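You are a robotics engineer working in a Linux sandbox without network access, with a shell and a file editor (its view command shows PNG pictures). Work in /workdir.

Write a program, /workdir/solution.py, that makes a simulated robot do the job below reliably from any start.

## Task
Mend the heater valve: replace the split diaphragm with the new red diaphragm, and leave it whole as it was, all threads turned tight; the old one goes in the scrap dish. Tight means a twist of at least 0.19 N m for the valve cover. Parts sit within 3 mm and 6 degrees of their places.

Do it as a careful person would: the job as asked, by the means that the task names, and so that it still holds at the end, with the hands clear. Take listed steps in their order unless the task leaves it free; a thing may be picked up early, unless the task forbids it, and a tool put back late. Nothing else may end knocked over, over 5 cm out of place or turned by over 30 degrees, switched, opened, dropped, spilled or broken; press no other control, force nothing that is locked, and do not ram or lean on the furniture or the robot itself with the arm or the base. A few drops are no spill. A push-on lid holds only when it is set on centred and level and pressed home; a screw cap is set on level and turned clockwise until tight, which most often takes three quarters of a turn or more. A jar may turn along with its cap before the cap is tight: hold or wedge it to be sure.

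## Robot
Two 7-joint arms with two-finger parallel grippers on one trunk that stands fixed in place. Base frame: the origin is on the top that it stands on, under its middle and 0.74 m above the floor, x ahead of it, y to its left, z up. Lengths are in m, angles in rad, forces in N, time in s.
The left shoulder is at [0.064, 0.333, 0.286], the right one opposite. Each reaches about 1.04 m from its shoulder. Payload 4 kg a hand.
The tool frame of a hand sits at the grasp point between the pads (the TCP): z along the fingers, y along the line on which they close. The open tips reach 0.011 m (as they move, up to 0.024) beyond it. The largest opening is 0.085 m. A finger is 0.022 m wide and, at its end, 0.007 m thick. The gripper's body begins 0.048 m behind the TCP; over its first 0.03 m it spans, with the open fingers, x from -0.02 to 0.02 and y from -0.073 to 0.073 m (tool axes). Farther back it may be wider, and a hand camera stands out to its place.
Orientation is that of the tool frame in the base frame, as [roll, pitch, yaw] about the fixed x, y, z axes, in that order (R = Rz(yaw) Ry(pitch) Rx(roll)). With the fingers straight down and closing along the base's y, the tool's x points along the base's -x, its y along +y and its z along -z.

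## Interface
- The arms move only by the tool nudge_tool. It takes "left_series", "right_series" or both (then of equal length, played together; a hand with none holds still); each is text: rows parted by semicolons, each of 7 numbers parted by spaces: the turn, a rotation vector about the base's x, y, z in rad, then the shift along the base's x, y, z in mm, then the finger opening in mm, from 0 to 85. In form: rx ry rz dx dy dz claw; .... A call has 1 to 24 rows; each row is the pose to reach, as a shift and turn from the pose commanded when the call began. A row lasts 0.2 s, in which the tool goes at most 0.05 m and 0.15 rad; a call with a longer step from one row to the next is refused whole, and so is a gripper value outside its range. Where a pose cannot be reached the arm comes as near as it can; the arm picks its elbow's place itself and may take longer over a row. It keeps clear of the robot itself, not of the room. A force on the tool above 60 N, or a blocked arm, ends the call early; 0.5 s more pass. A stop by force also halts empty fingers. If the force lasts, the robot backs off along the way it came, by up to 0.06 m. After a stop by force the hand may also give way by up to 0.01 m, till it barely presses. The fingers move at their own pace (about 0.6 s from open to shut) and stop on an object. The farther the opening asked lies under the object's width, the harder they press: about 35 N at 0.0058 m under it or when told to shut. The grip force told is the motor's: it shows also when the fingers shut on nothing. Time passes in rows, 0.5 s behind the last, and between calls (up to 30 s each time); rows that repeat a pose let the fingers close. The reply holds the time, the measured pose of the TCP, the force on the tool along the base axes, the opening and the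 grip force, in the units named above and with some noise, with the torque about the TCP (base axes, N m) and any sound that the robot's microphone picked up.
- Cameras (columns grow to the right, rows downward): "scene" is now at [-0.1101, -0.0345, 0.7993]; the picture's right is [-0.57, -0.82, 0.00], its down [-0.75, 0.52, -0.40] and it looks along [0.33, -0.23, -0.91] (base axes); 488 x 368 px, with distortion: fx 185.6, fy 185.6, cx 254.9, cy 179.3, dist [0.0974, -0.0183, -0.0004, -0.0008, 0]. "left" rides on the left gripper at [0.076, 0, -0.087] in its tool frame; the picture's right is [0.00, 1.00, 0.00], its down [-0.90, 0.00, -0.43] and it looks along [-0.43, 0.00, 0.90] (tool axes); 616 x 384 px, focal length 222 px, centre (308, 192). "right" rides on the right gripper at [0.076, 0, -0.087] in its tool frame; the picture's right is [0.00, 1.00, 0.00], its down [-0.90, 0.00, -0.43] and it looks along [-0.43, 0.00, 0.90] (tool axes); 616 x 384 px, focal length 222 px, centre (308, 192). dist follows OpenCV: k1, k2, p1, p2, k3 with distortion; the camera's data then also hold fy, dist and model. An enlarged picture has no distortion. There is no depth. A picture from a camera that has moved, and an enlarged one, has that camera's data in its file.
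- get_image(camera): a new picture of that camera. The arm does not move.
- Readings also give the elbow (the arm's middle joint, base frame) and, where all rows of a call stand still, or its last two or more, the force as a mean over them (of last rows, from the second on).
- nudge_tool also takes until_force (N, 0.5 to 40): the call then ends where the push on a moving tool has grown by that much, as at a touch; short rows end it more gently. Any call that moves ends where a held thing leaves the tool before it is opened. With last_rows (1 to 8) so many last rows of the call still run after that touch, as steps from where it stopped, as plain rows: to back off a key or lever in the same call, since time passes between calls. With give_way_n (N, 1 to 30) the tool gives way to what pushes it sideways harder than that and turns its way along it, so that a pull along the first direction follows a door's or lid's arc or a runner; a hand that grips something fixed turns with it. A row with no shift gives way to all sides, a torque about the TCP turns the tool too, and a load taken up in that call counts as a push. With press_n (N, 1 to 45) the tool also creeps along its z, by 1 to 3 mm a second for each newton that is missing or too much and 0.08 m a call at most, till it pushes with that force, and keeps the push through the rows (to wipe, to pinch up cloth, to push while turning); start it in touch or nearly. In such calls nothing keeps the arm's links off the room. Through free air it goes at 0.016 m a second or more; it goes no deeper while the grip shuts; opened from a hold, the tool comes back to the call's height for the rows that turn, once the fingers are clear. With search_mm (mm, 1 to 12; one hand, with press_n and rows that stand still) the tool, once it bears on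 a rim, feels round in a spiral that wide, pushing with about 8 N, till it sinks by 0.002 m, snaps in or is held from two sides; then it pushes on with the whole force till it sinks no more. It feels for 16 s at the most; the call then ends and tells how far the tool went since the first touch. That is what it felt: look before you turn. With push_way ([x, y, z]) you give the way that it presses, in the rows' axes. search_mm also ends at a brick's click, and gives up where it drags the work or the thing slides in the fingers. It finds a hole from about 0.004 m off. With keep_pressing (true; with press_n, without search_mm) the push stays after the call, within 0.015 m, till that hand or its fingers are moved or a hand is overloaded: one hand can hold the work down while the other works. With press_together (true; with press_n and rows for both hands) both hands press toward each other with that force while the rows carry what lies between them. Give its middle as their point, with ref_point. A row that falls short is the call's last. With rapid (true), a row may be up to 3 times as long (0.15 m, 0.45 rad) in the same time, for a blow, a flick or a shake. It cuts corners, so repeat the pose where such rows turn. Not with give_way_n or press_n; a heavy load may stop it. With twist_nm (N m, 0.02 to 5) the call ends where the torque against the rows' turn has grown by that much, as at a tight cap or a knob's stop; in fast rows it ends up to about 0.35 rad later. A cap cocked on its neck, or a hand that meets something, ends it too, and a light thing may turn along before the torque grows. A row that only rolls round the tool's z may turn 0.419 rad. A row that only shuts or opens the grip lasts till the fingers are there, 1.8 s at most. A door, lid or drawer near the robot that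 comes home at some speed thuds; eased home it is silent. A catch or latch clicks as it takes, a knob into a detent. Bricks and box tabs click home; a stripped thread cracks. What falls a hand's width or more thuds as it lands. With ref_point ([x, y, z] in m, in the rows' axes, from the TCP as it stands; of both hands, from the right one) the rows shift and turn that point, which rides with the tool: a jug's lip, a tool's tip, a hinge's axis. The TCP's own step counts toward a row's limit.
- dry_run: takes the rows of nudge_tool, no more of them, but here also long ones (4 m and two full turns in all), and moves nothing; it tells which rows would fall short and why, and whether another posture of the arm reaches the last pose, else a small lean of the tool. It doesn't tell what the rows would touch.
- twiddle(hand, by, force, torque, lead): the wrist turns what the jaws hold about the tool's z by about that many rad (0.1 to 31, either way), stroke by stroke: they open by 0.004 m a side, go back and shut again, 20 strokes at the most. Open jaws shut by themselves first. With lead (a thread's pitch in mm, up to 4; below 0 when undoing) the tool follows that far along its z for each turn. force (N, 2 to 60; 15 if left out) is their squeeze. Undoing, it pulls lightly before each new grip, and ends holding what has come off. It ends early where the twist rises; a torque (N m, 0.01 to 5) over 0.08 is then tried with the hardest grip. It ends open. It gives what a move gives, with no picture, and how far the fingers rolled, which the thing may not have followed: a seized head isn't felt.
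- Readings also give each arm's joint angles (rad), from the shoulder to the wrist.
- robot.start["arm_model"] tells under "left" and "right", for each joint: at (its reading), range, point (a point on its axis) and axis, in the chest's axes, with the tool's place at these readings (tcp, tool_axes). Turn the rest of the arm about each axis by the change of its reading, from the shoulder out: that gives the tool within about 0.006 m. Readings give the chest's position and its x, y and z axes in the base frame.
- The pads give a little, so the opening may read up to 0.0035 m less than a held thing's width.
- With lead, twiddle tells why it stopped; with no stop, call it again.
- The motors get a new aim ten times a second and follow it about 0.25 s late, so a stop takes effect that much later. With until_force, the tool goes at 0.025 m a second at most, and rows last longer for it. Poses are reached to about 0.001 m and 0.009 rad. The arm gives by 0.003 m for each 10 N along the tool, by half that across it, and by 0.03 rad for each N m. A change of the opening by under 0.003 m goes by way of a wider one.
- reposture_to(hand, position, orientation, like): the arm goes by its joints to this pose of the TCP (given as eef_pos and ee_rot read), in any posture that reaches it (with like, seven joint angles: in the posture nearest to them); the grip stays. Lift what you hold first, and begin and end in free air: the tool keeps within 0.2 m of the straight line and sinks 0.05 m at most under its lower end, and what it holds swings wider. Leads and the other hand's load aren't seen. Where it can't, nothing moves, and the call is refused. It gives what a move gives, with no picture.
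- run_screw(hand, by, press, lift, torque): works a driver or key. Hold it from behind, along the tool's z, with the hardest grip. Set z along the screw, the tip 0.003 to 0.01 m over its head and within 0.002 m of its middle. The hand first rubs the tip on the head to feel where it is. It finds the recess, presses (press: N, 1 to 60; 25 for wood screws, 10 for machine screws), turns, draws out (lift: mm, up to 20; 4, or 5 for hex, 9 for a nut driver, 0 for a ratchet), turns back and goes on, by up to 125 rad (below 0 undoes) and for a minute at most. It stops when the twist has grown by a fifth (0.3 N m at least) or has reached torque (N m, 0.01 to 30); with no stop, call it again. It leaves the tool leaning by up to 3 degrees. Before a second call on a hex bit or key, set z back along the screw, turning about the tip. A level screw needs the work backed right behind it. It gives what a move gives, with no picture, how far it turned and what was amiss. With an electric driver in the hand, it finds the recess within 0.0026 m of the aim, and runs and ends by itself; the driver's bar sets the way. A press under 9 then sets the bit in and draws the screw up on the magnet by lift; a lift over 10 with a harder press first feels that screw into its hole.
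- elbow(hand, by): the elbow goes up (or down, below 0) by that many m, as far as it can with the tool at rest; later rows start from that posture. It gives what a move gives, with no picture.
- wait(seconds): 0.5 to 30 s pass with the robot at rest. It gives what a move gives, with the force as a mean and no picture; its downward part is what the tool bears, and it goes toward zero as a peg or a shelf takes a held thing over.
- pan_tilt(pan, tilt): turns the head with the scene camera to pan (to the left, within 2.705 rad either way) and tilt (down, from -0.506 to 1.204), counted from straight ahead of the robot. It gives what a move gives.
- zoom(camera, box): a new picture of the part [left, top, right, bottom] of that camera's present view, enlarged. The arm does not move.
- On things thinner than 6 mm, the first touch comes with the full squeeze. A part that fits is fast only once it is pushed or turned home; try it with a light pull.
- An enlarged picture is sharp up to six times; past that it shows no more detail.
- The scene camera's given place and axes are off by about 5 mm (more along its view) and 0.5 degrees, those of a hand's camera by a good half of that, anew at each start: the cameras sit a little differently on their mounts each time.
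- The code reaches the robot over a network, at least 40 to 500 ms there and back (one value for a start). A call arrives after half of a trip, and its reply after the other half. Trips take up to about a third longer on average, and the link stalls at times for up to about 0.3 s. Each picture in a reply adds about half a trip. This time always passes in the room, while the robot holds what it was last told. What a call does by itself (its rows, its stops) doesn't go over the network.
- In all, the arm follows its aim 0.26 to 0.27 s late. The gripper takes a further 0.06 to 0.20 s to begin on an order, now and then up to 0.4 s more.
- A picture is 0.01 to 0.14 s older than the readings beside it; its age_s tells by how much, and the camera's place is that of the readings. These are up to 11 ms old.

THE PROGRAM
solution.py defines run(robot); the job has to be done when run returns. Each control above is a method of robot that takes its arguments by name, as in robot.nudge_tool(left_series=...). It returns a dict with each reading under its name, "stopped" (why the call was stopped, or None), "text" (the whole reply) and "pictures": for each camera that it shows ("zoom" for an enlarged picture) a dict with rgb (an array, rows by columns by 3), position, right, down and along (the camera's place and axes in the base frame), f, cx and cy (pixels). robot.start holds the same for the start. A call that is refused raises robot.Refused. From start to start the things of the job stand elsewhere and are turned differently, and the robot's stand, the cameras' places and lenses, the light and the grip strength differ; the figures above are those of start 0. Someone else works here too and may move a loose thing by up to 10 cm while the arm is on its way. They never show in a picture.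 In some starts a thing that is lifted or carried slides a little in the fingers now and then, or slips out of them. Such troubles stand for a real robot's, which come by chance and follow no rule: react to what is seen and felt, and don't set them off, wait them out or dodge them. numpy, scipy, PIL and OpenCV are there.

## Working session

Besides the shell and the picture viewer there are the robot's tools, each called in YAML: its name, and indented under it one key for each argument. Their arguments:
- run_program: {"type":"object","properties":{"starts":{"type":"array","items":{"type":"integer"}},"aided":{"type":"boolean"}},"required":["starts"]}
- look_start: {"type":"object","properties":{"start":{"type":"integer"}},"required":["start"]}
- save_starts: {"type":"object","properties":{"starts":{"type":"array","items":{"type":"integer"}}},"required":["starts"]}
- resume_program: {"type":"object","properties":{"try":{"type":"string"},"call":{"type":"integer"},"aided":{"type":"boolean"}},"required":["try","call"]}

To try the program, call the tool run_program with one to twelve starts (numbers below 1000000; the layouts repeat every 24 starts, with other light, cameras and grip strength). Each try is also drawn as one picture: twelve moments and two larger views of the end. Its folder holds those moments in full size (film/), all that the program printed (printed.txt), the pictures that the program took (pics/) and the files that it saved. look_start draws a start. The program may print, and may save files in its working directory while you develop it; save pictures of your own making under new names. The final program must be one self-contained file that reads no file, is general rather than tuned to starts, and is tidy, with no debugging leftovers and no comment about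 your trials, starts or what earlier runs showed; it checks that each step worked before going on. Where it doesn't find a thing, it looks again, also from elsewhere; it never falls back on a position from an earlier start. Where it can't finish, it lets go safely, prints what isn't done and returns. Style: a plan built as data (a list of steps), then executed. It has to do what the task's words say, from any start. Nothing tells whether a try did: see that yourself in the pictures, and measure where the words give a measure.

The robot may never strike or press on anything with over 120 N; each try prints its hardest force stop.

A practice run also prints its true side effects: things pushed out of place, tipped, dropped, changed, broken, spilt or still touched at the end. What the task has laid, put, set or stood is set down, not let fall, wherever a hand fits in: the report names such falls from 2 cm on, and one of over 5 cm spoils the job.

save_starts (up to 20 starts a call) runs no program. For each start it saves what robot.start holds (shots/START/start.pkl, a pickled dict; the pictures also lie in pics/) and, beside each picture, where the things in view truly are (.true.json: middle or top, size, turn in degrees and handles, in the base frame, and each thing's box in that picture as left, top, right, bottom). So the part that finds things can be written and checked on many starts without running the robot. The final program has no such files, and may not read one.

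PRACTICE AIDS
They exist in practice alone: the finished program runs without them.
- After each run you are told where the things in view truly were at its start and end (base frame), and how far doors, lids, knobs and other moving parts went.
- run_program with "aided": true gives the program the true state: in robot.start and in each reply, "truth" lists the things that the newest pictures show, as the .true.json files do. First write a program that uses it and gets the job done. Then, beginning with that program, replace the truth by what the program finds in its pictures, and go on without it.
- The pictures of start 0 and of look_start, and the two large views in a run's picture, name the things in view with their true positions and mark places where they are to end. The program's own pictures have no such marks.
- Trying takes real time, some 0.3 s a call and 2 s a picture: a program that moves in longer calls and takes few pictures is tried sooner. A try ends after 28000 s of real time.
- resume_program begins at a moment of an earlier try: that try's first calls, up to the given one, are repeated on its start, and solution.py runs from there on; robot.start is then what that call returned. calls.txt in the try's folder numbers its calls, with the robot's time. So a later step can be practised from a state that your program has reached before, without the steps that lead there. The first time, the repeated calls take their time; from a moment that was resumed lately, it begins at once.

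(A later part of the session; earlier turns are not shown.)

```bash
cd /workdir && ls && cat build.sh && wc -l src/*.py && cat src/50_job.py
```

```text
build.sh
dev
mont.py
pics
runs
shots
show_starts.py
solution.py
src
start0
#!/bin/bash
# build.sh [dev]
cd /workdir; cat src/[0-9]*.py > solution.py; [ "$1" = dev ] && cat dev/hooks.py >> solution.py
python -c "import ast;ast.parse(open('solution.py').read())"; wc -l solution.py
   88 src/00_head.py
   90 src/10_parts.py
  351 src/20_vision.py
  356 src/40_arm.py
  769 src/50_job.py
 1654 total

# ---------------------------------------------------------------- the work

YAWS = np.linspace(0, TURN, 48, endpoint=False)
SPINS = (np.zeros((len(YAWS), 3)), turn_by(YAWS[:, None] * UP))
LEANS = (0.0, 0.17, -0.17, 0.35, -0.35, 0.52)
FLAT = TURN / 8
FALLEN = 0.7
# The cover is tight from 0.19 N m on; the aim leaves room for the noise of the readings.
TIGHT_AIM = 0.28
# The valve stands loose.  Pressed to the table, it does not turn along with its cover.
LIGHT_PRESS, FIRM_PRESS = ({"press_n": force, "push_way": [0, 0, -1]} for force in (6, 16))


def grip_width(part):
    return 2 * part.posts[-1][0]


def clear_opening(part):
    return grip_width(part) + 0.022


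def hover_height(part):
    """How far the hand rises from its grip to be well clear of the part."""
    return height_of(part) - part.bite + 0.03


def rest_height(part):
    """The height at which the part's foot comes to rest when it is set into the valve."""
    return part.seat + (THREAD_LENGTH if part is COVER else 0)


def hold_on(part, lean):
    """The hand's pose in the part's frame when it grips the part with this lean."""
    axes, low_side = hand_axes(0.0, lean), np.copysign(0.011, lean)
    corner = np.array([low_side * (1 - abs(lean) / 0.8), 0, part.bite])
    return corner - axes @ [low_side, 0, tip_reach(grip_width(part))], axes


def around(pose, hold):
    """The hand's poses with this hold on a part at this pose, one for each yaw."""
    return compose(pose, compose(SPINS, hold))


def level_at(point):
    return np.array(point, float), np.eye(3)


def apart(a, b):
    """The distance between points as seen from above."""
    return length((a - b)[..., :2])


def hull(part, pose, margin):
    """Points round the part, for a picture to take in."""
    (_, radius, near, far, _), (top_radius, _, top) = part.edges[0], part.posts[-1]
    rings = [(radius + margin, np.nanmin([near, far])), (radius + margin, far), (top_radius, top + margin)]
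    return pose[0] + np.vstack([r * ROUND[::8] + z * UP for r, z in rings]) @ pose[1].T


class Repair:
    """What is known of the things on the table, and the steps of the job."""

    def __init__(self, robot):
        self.room = Room()
        self.arms = [Arm(robot, hand, self.room) for hand in ("left", "right")]
        self.arm = None
        self.poses = {}
        self.last_seen = {}
        self.fitted = [OLD, PIN, COVER]
        self.tries = 0
        self.surface = np.full(GRID.shape[:2], np.nan)

    # -- keeping track

    @property
    def valve(self):
        """What the valve looks like now."""
        looks = ((COVER, SHUT), (OLD, WORN), (NEW, MENDED))
        return next((look for part, look in looks if part in self.fitted), EMPTY)

    @property
    def centre(self):
        return self.poses["valve"][0] * [1, 1, 0]

    @property
    def valve_top(self):
        return max([RIM_HEIGHT] + [part.seat + height_of(part) for part in self.fitted])

    def seat_of(self, part):
        return level_at(self.centre + part.seat * UP)

    def note(self, thing, pose, sure=True):
        """Takes note of where a thing is, or seems to be, and renews the obstacles."""
        self.poses[thing.name] = pose
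        if sure:
            self.last_seen[thing.name] = pose[0]
        things = self.room.things
        things["valve"] = [(*self.centre[:2], PLATE_RADIUS, 0, PLATE_HEIGHT), (*self.centre[:2], 0.04, 0, self.valve_top)]
        for part in (COVER, PIN, OLD, NEW, DISH):
            things.pop(part.name, None)
            if part in self.fitted:
                self.poses[part.name], self.last_seen[part.name] = self.seat_of(part), self.centre
            elif part.name in self.poses and part is not self.arm.held:
                x, y, z = self.poses[part.name][0]
                things[part.name] = [(x, y, part.posts[0][0], 0, z + height_of(part))]

    def count_in(self, part):
        """Takes note that the part now sits in the valve, and so tells where that is."""
        if part not in self.fitted:
            self.fitted.append(part)
            place = self.poses[part.name][0] * [1, 1, 0]
            self.note(self.valve, level_at(place + (rest_height(part) - part.seat) * UP))

    def beside(self, part):
        """The names of the part and of what it lies in, which the fingers may come close to."""
        place = self.poses[part.name][0]
        return [part.name] + [name for name in ("valve", DISH.name) if apart(self.poses[name][0], place) < 0.06]

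    def look(self):
        view = self.arm.look()
        self.chart(view)
        return view

    def chart(self, view):
        """Renews the map of the bare, level places."""
        bare = np.full(self.surface.shape, np.nan)
        for shade, height in SURFACES.items():
            values, seen = view.shade_at(shade, GRID + height * UP)
            bare[values > 0.5] = height
        self.surface = np.where(seen > 0, bare, self.surface)

    # -- finding things

    def haunt(self, thing):
        """Where a thing is to be expected: a middle, and a reach round it."""
        return (self.last_seen[thing.name], 0.14) if thing.name in self.last_seen else (self.centre, 0.33)

    def candidates(self, thing, views, least):
        """The places where these views seem to show a thing, the likeliest first."""
        if thing is DISH:
            found = spot_dish(views)
        else:
            found = spot_part(views, thing, [0.0] if thing.seat is None else [0.004, thing.seat], least)
        if self.poses:
            middle, reach = self.haunt(thing)
            found = [(score - 2 * max(apart(place, middle) - reach, 0), place) for score, place in found]
        others = set(self.room.things) - set(LOOKALIKES.get(thing.name, ()))
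        return [place for score, place in sorted(found, key=lambda peak: -peak[0]) if score > least
                and (apart(place, self.centre) < 0.03 if place[2] > 0.02 else self.room.distance(place, others) > 0.008)]

    def spot(self, thing, views):
        """The likeliest pose of a thing in these views; None if they don't show it."""
        return next(map(level_at, self.candidates(thing, views, 0.4)), None)

    def lookout(self, places, weights):
        """An easy, new pose high over the table whose camera sees most of the places, and which it sees."""
        arm = self.arm
        _, bearing = arm.bearing(weights @ places / weights.sum())
        radius, swing, height, roll = (grid.ravel() for grid in np.meshgrid(
            (0.24, 0.31, 0.38), (-0.6, -0.3, 0, 0.3, 0.6), (0.26, 0.35), (-2.2, -1.5, -0.7, 0, 0.7, 1.5, 2.2)))
        points, axes = arm.over(radius, bearing + swing, height), hand_axes(bearing + swing + roll, 0.0)
        seen = arm.sight(points, axes, places) & (length(places - points[:, None]) < 0.52)
        change = np.abs(roll - arm.roll)
        cost = arm.strain(points, axes) - seen @ weights / weights.sum() + 0.03 * np.abs(swing)
        best = np.argmin(cost + 0.01 * change + 0.2 * (change < 0.5))
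        return (points[best], axes[best]), seen[best]

    def search(self, thing):
        """Looks for a thing from here and then from other places, till it is seen."""
        middle, reach = self.haunt(thing)
        places = GRID[::8, ::8].reshape(-1, 3)
        places = places[(apart(places, middle) < reach) & (self.room.distance(places, self.room.things) > 0.03)]
        weights = np.ones(len(places))
        for _ in range(7):
            pose = self.spot(thing, [self.look()])
            if pose is not None:
                return self.note(thing, pose, sure=thing is DISH)
            goal, seen = self.lookout(places, weights)
            self.arm.travel(goal)
            weights[seen] *= 0.15
        raise Trouble(f"the {thing.name} is not to be seen")

    def viewpoint(self, goal, targets, rise):
        """A pose near the goal and at least by rise over it, from which the targets are in plain view."""
        arm = self.arm
        up, side, across = (grid.ravel() for grid in np.meshgrid(
            (0, 0.02, 0.05, 0.09, 0.14), (-0.11, -0.08, -0.06, -0.04, -0.02, 0, 0.025, 0.05), (-0.09, -0.05, 0, 0.05, 0.09)))
        yaw = yaw_and_lean(goal[1])[0]
        offsets = np.outer(up + rise, UP) + np.outer(side, heading(yaw)) + np.outer(across, heading(yaw + TURN / 4))
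        points, axes = goal[0] + offsets, np.broadcast_to(goal[1], (len(offsets), 3, 3))
        cost = arm.strain(points, axes) - 2 * arm.sight(points, axes, targets).mean(1) + 3 * length(offsets)
        return points[np.argmin(cost)], goal[1]

    def measure(self, part, slack):
        """Fits a part in a close picture of where it should be; gives its pose, or None, and the picture."""
        expected = self.poses[part.name]
        view = self.arm.zoom(hull(part, expected, 0.015))
        pose, quality = fit(part, [view], expected, slack)
        if quality < 0.7:
            guess = self.spot(part, [view])
            if guess is not None:
                pose, quality = max((pose, quality), fit(part, [view], guess, slack), key=lambda result: result[1])
        if part is SHUT:
            pose = pose[0], turn_by(flats_of(view, pose[0] + height_of(SHUT) * UP) * UP)
        return (pose if quality > 0.45 else None), view

    def approach(self, part, plan, slack, rise):
        """Goes to look at a part from near the pose that plan gives for working on it, till the part
        is found where it was expected; gives that pose."""
        for _ in range(5):
            expected = self.poses[part.name]
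            self.arm.travel(self.viewpoint(plan(), hull(part, expected, 0.004), rise))
            pose, view = self.measure(part, slack)
            if pose is None:
                self.search(part)
                continue
            if tilt_of(pose[1][:, 2]) > 0.05:
                pose = self.second_view(part, pose, view)
            self.note(part, pose)
            if length(pose[0] - expected[0]) < 0.012:
                return plan()
        raise Trouble(f"the {part.name} could not be measured")

    def second_view(self, part, pose, view):
        """Settles the tilt of a part with a picture from another side."""
        points, axes = around(level_at(pose[0] + 0.1 * UP), hold_on(part, 0.0))
        change = np.abs(wrap(YAWS - yaw_and_lean(self.arm.aim[1])[0]))
        best = np.argmin(self.arm.strain(points, axes) + np.abs(change - 1.6))
        self.arm.travel(self.viewpoint((points[best], axes[best]), hull(part, pose, 0.004), 0))
        views = [view, self.arm.zoom(hull(part, pose, 0.015))]
        fits = [fit(part, views, start, TUMBLING) for start in (pose, level_at(pose[0]))]
        better, quality = max(fits, key=lambda result: result[1])
        return better if quality > 0.45 else pose

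    def view_dish(self, part, hold, rise):
        """Goes to look at the whole dish, till it is found where it was expected; gives its place."""
        for _ in range(4):
            expected = self.poses[DISH.name][0]
            self.arm.travel(self.viewpoint(self.at_dish(part, hold)[0], expected + 0.085 * ROUND[::6], rise))
            self.search(DISH)
            if apart(self.poses[DISH.name][0], expected) < 0.025:
                return self.poses[DISH.name][0]
        raise Trouble("the dish could not be measured")

    def lies_in_dish(self, part):
        """Looks whether the part lies in the dish, if it may."""
        if self.arm.held or apart(self.poses[part.name][0], self.poses[DISH.name][0]) > DISH_SIDE:
            return False
        dish = self.view_dish(part, hold_on(part, 0.0), 0.08)
        pose, _ = self.measure(part, TUMBLING)
        return pose is not None and apart(pose[0], dish) < 0.025

    def circle(self, place, distance):
        """Takes the camera to three sides of a place in turn, looking down at it aslant from this distance."""
        arm = self.arm
        roll, lean = (grid.ravel() for grid in np.meshgrid(np.linspace(-2.5, 2.5, 21), np.linspace(-0.2, 0.5, 8)))
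        axes = hand_axes(arm.bearing(place)[1] + roll, lean)
        points = place - axes @ (arm.camera[0] + distance * np.array([-0.3, 0, 0.95]))
        cost = 2 * arm.strain(points, axes, opening=WIDE_OPEN) - 0.5 * lean
        chosen = [np.argmin(cost + 0.1 * np.abs(np.abs(roll) - 2))]
        for _ in range(2):
            cost = cost + np.maximum(1 - np.abs(wrap(roll - roll[chosen[-1]])) / 2, 0) ** 2
            chosen.append(np.argmin(cost))
        for index in sorted(chosen, key=lambda k: -roll[k] * np.copysign(1, arm.roll)):
            arm.travel((points[index], axes[index]), WIDE_OPEN)
            yield

    def survey(self, part):
        """Looks for a part that may have fallen, from afar and then from near; tells if it was found."""
        views = [self.look() for _ in self.circle(self.haunt(part)[0] * [1, 1, 0], 0.32)]
        fits = [fit_solid(part, views, place) for place in self.candidates(part, views, 0.12)[:5]]
        pose, score = max(fits, key=lambda result: result[1], default=(None, 0))
        if score < 0.3:
            return False
        middle = pose[0] + height_of(part) / 3 * pose[1][:, 2]
        views = [self.arm.zoom(middle + 0.06 * np.vstack([np.eye(3), -np.eye(3)])) for _ in self.circle(middle, 0.21)]
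        pose, score = fit_solid(part, views, middle - height_of(part) / 3 * UP)
        found = score > (0.7 if apart(pose[0], self.centre) < PLATE_RADIUS else 0.45)
        if found:
            self.note(part, pose)
        return found

    # -- choosing how to hold

    def costs(self, pose, hold, skip, opening):
        """The hand's poses round a part, and how hard each is to take and to rise from."""
        points, axes = around(pose, hold)
        strain = self.arm.strain(np.stack([points, points + 0.04 * UP, points + 0.08 * UP]), axes, skip, opening)
        return points, axes, strain.max(0)

    def easiest(self, part, pose, hold, skip):
        """The best of the hand's poses with this hold on the part, and its cost."""
        points, axes, cost = self.costs(pose, hold, skip, clear_opening(part))
        roll = self.arm.roll_at(points, axes)
        cost = cost + 0.02 * np.abs(roll - self.arm.roll) + 0.015 * np.abs(roll)
        best = np.argmin(cost)
        return (points[best], axes[best]), cost[best]

    def stroke(self, hold, way):
        """The best stroke with this hold on two flats of the cover: the hand's first pose, its cost, and the angle."""
        cover = raised(self.poses["valve"], COVER.seat)
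        points, axes, strain = self.costs(cover, hold, ["valve"], clear_opening(COVER))
        roll, steps = self.arm.roll_at(points, axes), round(FLAT / YAWS[1])
< truncated lines 326-467 >
...[0], axes

    def lower(self, depth, step, force=3):
        """Sinks till the held part touches, but no deeper than this; gives the height of its foot at the touch."""
        arm = self.arm
        if not arm.move(raised(arm.aim, depth - arm.foot[2]), step=step, until_force=force):
            raise Trouble(f"there is nothing under the {arm.held.name}")
        return arm.foot[2]

    def let_go(self):
        arm, part = self.arm, self.arm.held
        pose, arm.held = level_at(arm.foot), None
        self.note(part, pose)
        arm.fingers(arm.width + 0.022)
        arm.move(raised(arm.aim, hover_height(part)), step=0.01)

    def over_floor(self, part, floor, hold, skip):
        """The hand's pose in which it carries the part in, with this hold, over a place; and its cost."""
        goal, cost = self.easiest(part, level_at(floor), hold, skip)
        return raised(goal, (self.arm.carry_height if self.arm.held else 0.04) + (0.012 if skip else -floor[2])), cost

    def carry_to(self, floor, skip):
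        self.arm.travel(self.over_floor(self.arm.held, floor, invert(self.arm.in_hand), skip)[0])

    def set_down(self, floor, skip):
        """Sets the held part down with its foot at this point."""
        arm, part = self.arm, self.arm.held
        self.carry_to(floor, skip)
        self.check_hold()
        if arm.move(raised(self.upright_over(floor), 0.008), step=0.004, until_force=4) \
                or self.lower(floor[2] - 0.012, 0.001) > floor[2] + 0.004:
            raise Trouble(f"the {part.name} met something before the place where it was to stand")
        self.let_go()

    def put_down_by_touch(self):
        part = self.arm.held
        place = self.free_place(part, invert(self.arm.in_hand))
        self.carry_to(place, ())
        self.lower(-0.045, 0.002)
        self.let_go()
        self.note(part, level_at(place))

    def free_place(self, part, hold):
        """A bare, level place near the valve, clear of all things, that the hand can get at with this hold."""
        self.look()
        bare = sum(ndimage.distance_transform_edt(self.surface == height) for height in SURFACES.values()) * CELL
        places = (GRID + np.nan_to_num(self.surface)[..., None] * UP)[::5, ::5]
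        spare, gap = (room - part.posts[0][0] for room in (bare[::5, ::5], self.room.distance(places)))
        costs = length(places - self.centre) + 4 * np.maximum(0.03 - spare, 0) + 3 * np.maximum(0.06 - gap, 0)
        roomy = (spare > 0.012) & (gap > 0.03)
        choices = []
        for near, place in sorted(zip(costs[roomy], places[roomy]), key=lambda choice: choice[0])[:120]:
            goal, cost = self.over_floor(part, place, hold, ())
            choices.append((near + cost, place, goal))
        while choices:
            _, place, goal = min(choices, key=lambda choice: choice[0])
            if self.arm.way_to(goal, self.arm.width) is not None:
                return place
            choices = [choice for choice in choices if apart(choice[1], place) > 0.08]
        raise Trouble(f"no free place for the {part.name} is seen")

    def insert(self, part):
        """Lowers the held part into its place in the valve, feeling round if it catches."""
        arm = self.arm
        home = rest_height(part)
        rise = self.valve_top + arm.sag + 0.006 - part.seat
        goal = self.approach(self.valve, lambda: self.at_valve(part, invert(arm.in_hand))[0], SLIDING, rise)
        arm.travel(raised(goal, rise))
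        self.check_hold()
        goal = self.upright_over(self.centre + (self.valve_top + 0.004) * UP)
        if arm.move(goal, step=0.004, until_force=4):
            raise Trouble(f"the {part.name} met the valve too early")
        arm.settle(goal[0])
        if all(self.lower(home - 0.008, 0.002 if part is COVER else 0.001, force) > home + 0.0008 for force in (3, 5)):
            arm.rest(search_mm=3, **LIGHT_PRESS)
        if not -0.003 < arm.foot[2] - home < 0.0017:
            raise Trouble(f"the {part.name} does not go in")

    # -- turning the cover

    def screwed(self, pose, angle):
        """The hand's pose on the cover when that is turned by this angle."""
        spin = turn_by(angle * UP)
        return self.centre + spin @ (pose[0] - self.centre) + angle / TURN * THREAD_PITCH * UP, spin @ pose[1]

    def turn(self, start, angle, pace, **options):
        """Turns the gripped cover from this pose of the hand; tells if it was stopped."""
        angles = np.linspace(0, angle, int(np.ceil(abs(angle) / pace)) + 1)
        return self.arm.play([self.screwed(start, share) for share in angles], **options)

    def regrip(self, start, angle):
        """Lets go of the cover after a stroke, turns the hand back and grips again; gives the hand's pose."""
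        start = raised(start, angle / TURN * THREAD_PITCH)
        self.arm.fingers(clear_opening(COVER))
        angles = np.linspace(angle, 0, int(np.ceil(abs(angle) / ROW_TURN)) + 1)
        if self.arm.play([self.screwed(start, share) for share in angles]):
            raise Trouble("the hand met something as it turned back")
        self.grip(COVER, grip_width(COVER))
        return start

    def grip_cover(self, way):
        """Grips the cover on the valve for strokes this way round; gives the hand's pose and their angle."""
        def plan():
            strokes = [(self.stroke(hold_on(COVER, lean), way), lean) for lean in LEANS]
            return min(strokes, key=lambda choice: choice[0][1] + 0.4 * abs(choice[1]))[0]

        self.approach(SHUT, lambda: plan()[0], FREE, hover_height(COVER))
        goal, _, angle = plan()
        return self.close_on(COVER, goal), angle

    def tighten(self):
        """Turns the gripped cover on in small steps, by its flats, till it is tight."""
        arm, twists = self.arm, [0.0]
        if arm.width > grip_width(COVER) + 0.0012:
            self.regrip(self.screwed(arm.pose, FLAT / 2), -FLAT / 2)
        start = arm.pose
        while np.mean(twists[-2:]) < TIGHT_AIM:
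            if len(twists) > 14:
                raise Trouble("the cover does not get tight")
            arm.play([self.screwed(start, -0.025 * len(twists))] * 4, **FIRM_PRESS)
            twists.append(arm.twist_about(self.centre))
        arm.fingers(clear_opening(COVER))
        arm.move(raised(arm.aim, hover_height(COVER)), step=0.01)

    # -- the steps

    def look_over_table(self):
        """Draws both hands back, finds the leaflet and the valve, and chooses the hand that works."""
        views = [arm.first_view for arm in self.arms]
        for arm in self.arms:
            arm.rise_to(PARK_HEIGHT)
        for arm in self.arms:
            for roll in np.copysign(1.5, arm.roll) * np.array([1, 0, -1]):
                arm.travel(arm.parked(roll))
                views.append(arm.look())
        self.room.leaflet = find_leaflet(views)
        for view in views:
            view.screens.update(self.room.screens())
            self.chart(view)
        valve = self.spot(SHUT, views)
        if valve is None:
            raise Trouble("the valve is not to be seen")
        self.arm, idle = sorted(self.arms, key=lambda arm: arm.bearing(valve[0])[0])
        self.note(SHUT, valve)
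        for thing in (NEW, DISH):
            pose = self.spot(thing, views)
            if pose is not None:
                self.note(thing, pose)
        self.make_way(idle)
        for thing in (NEW, DISH):
            if thing.name not in self.poses:
                self.search(thing)
                self.make_way(idle)

    def make_way(self, idle):
        """Swings the idle hand outward no farther than the work needs."""
        bearings = idle.bearing(idle.aim[0])[1] + np.sign(idle.shoulder[1]) * np.linspace(0, 1, 11)
        points = idle.over(PARK_RADIUS, bearings, PARK_HEIGHT)
        places = np.array([pose[0] for pose in self.poses.values()])
        best = np.argmax(np.minimum(apart(points[:, None], places).min(1), 0.21))
        self.room.things.pop("idle hand", None)
        if best:
            idle.travel((points[best], turn_by((bearings[best] - bearings[0]) * UP) @ idle.aim[1]))
        camera = compose(idle.pose, idle.camera)[0]
        self.room.things["idle hand"] = [(*idle.pose[0][:2], 0.08, PARK_HEIGHT - 0.015, 0.8),
                                         (*camera[:2], 0.035, camera[2] - 0.03, camera[2] + 0.1)]

    def check_camera(self):
        """Finds how the hand's camera sits, and its colour cast, from pictures of the valve from several sides."""
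        arm, views = self.arm, []
        side = np.copysign(1, arm.roll)
        for roll, rise in ((1.6, 0.2), (1.6, 0.055), (0.0, 0.055), (-1.6, 0.055), (-0.8, 0.16)):
            yaw = arm.bearing(self.centre)[1] + side * roll
            grips = [compose((self.seat_of(COVER)[0], turn_by((yaw + more) * UP)), hold_on(COVER, lean))
                     for more in (0, -0.3, 0.3) for lean in (0.0, 0.2, 0.4)]
            grip = min(grips, key=lambda pose: arm.strain(*raised(pose, rise)))
            arm.travel(self.viewpoint(grip, hull(SHUT, self.poses["valve"], 0.01), rise))
            pose, view = self.measure(SHUT, FREE)
            if pose is None:
                self.search(SHUT)
                raise Trouble("the valve was not where it had been seen")
            self.note(SHUT, level_at(pose[0] * [1, 1, 0]))
            views.append(view)
        mount, pose, error = calibrate(views, self.poses["valve"])
        if error > 0.0004:
            raise Trouble("the pictures of the valve do not agree")
        arm.mount[:] = mount
        arm.gains *= white_balance(views, STEEL_HUE)
        self.note(SHUT, pose)

    def unscrew_cover(self):
        """Loosens the cover with the valve pressed to the table, and turns it till it lifts off."""
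        arm = self.arm
        start, angle = self.grip_cover(1)
        in_hand = compose(invert(start), raised(self.poses["valve"], COVER.seat))
        arm.rest(**FIRM_PRESS)
        stopped, turned = self.turn(start, FLAT, 0.04, **FIRM_PRESS), FLAT
        for _ in range(round(4 * TURN / angle)):
            if stopped:
                raise Trouble("the hand was stopped while it turned the cover")
            start = self.regrip(start, turned)
            stopped, turned = self.turn(start, angle, ROW_TURN), angle
            if compose(self.screwed(start, angle), in_hand)[0][2] > rest_height(COVER) - 0.0008:
                if not arm.move(raised(arm.aim, 0.006), step=0.0005, until_force=5) and arm.force[2] > -5:
                    return self.take_up(COVER, in_hand)
        raise Trouble("the cover does not come off")

    def put_aside(self, part):
        self.pick_up(part)
        self.set_down(self.free_place(part, invert(self.arm.in_hand)), ())
        if self.measure(part, TUMBLING)[0] is None:
            raise Trouble(f"the {part.name} is not seen where it was set down")

    def scrap(self, part):
        arm = self.arm
        if self.lies_in_dish(part):
            return
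        self.pick_up(part, self.at_dish)
        dish = self.view_dish(part, invert(arm.in_hand), arm.carry_height + 0.016)
        self.set_down(dish + DISH_FLOOR * UP, [DISH.name])
        if not self.lies_in_dish(part):
            raise Trouble(f"the {part.name} is not in the dish")

    def fit_in(self, part):
        if part in self.fitted:
            return
        self.pick_up(part, self.at_valve)
        self.insert(part)
        self.let_go()
        pose, _ = self.measure(part, TUMBLING)
        if pose is None or apart(pose[0], self.centre) > 0.015 or abs(pose[0][2] - rest_height(part)) > 0.007 \
                or tilt_of(pose[1][:, 2]) > 0.085:
            raise Trouble(f"the {part.name} does not sit right")
        self.note(part, pose)
        self.count_in(part)

    def screw_on_cover(self):
        arm = self.arm
        self.fit_in(COVER)
        start, angle = self.grip_cover(-1)
        for stroke in range(round(-4 * TURN / angle)):
            if stroke:
                start = self.regrip(start, angle)
            if self.turn(start, angle, 0.07, twist_nm=0.12, **LIGHT_PRESS):
                break
        self.tighten()
        self.approach(SHUT, lambda: raised(arm.aim, -hover_height(COVER)), FREE, hover_height(COVER))
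        if self.poses["valve"][0][2] > 0.0015:
            self.unscrew_cover()
            raise Trouble("the cover got tight before it was down")

    def withdraw(self):
        self.arm.travel(raised(self.arm.aim, max(0.25 - self.arm.aim[0][2], 0)))

    # -- after trouble

    def recover(self):
        """Forgets what has slipped out, and gets the hand clear of the work."""
        arm = self.arm
        if arm is None:
            return
        if arm.lost:
            self.note(arm.lost, level_at(arm.foot * [1, 1, 0]))
            arm.lost = None
        if arm.held:
            self.lift_clear(apart(arm.foot, self.centre) < PLATE_RADIUS + 0.04)
        else:
            arm.fingers(max(arm.width, clear_opening(COVER)))
            arm.rise_to(0.17, step=0.01)
            arm.unwind()

    def give_up(self):
        """Sets down what the hand still holds, on a free place or else right here, and takes the hand clear."""
        arm = self.arm
        if arm is None:
            return
        if arm.held:
            with suppress(Trouble):
                self.put_down_by_touch()
        if arm.held:
            self.lower(-0.045, 0.002)
            self.let_go()
        self.withdraw()


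PLAN = [
    ("look over the table", Repair.look_over_table),
    ("check the hand's camera", Repair.check_camera),
    ("unscrew the cover", Repair.pick_up, COVER),
    ("put the cover aside", Repair.put_aside, COVER),
    ("put the push pin aside", Repair.put_aside, PIN),
    ("lay the split diaphragm in the scrap dish", Repair.scrap, OLD),
    ("fit the red diaphragm", Repair.fit_in, NEW),
    ("fit the push pin", Repair.fit_in, PIN),
    ("set the cover on", Repair.fit_in, COVER),
    ("screw the cover tight", Repair.screw_on_cover),
    ("see that the split diaphragm is still in the dish", Repair.scrap, OLD),
    ("take the hand clear", Repair.withdraw),
]
ATTEMPTS = 8


def carry_out(robot, repair, title, step, *arguments):
    """Tries a step, and after trouble again; tells whether it was done."""
    for attempt in range(ATTEMPTS):
        try:
            if attempt:
                repair.recover()
            step(repair, *arguments)
            return True
        except (Trouble, robot.Refused) as trouble:
            print(f"{title}: {trouble}")
    return False


def run(robot):
    repair = Repair(robot)
    for index, entry in enumerate(PLAN):
        if not carry_out(robot, repair, *entry):
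            carry_out(robot, repair, "get clear", Repair.recover)
            carry_out(robot, repair, "let go safely", Repair.give_up)
            print("Not done: " + "; ".join(title for title, *_ in PLAN[index:]))
            return
    print("The valve is mended.")
```

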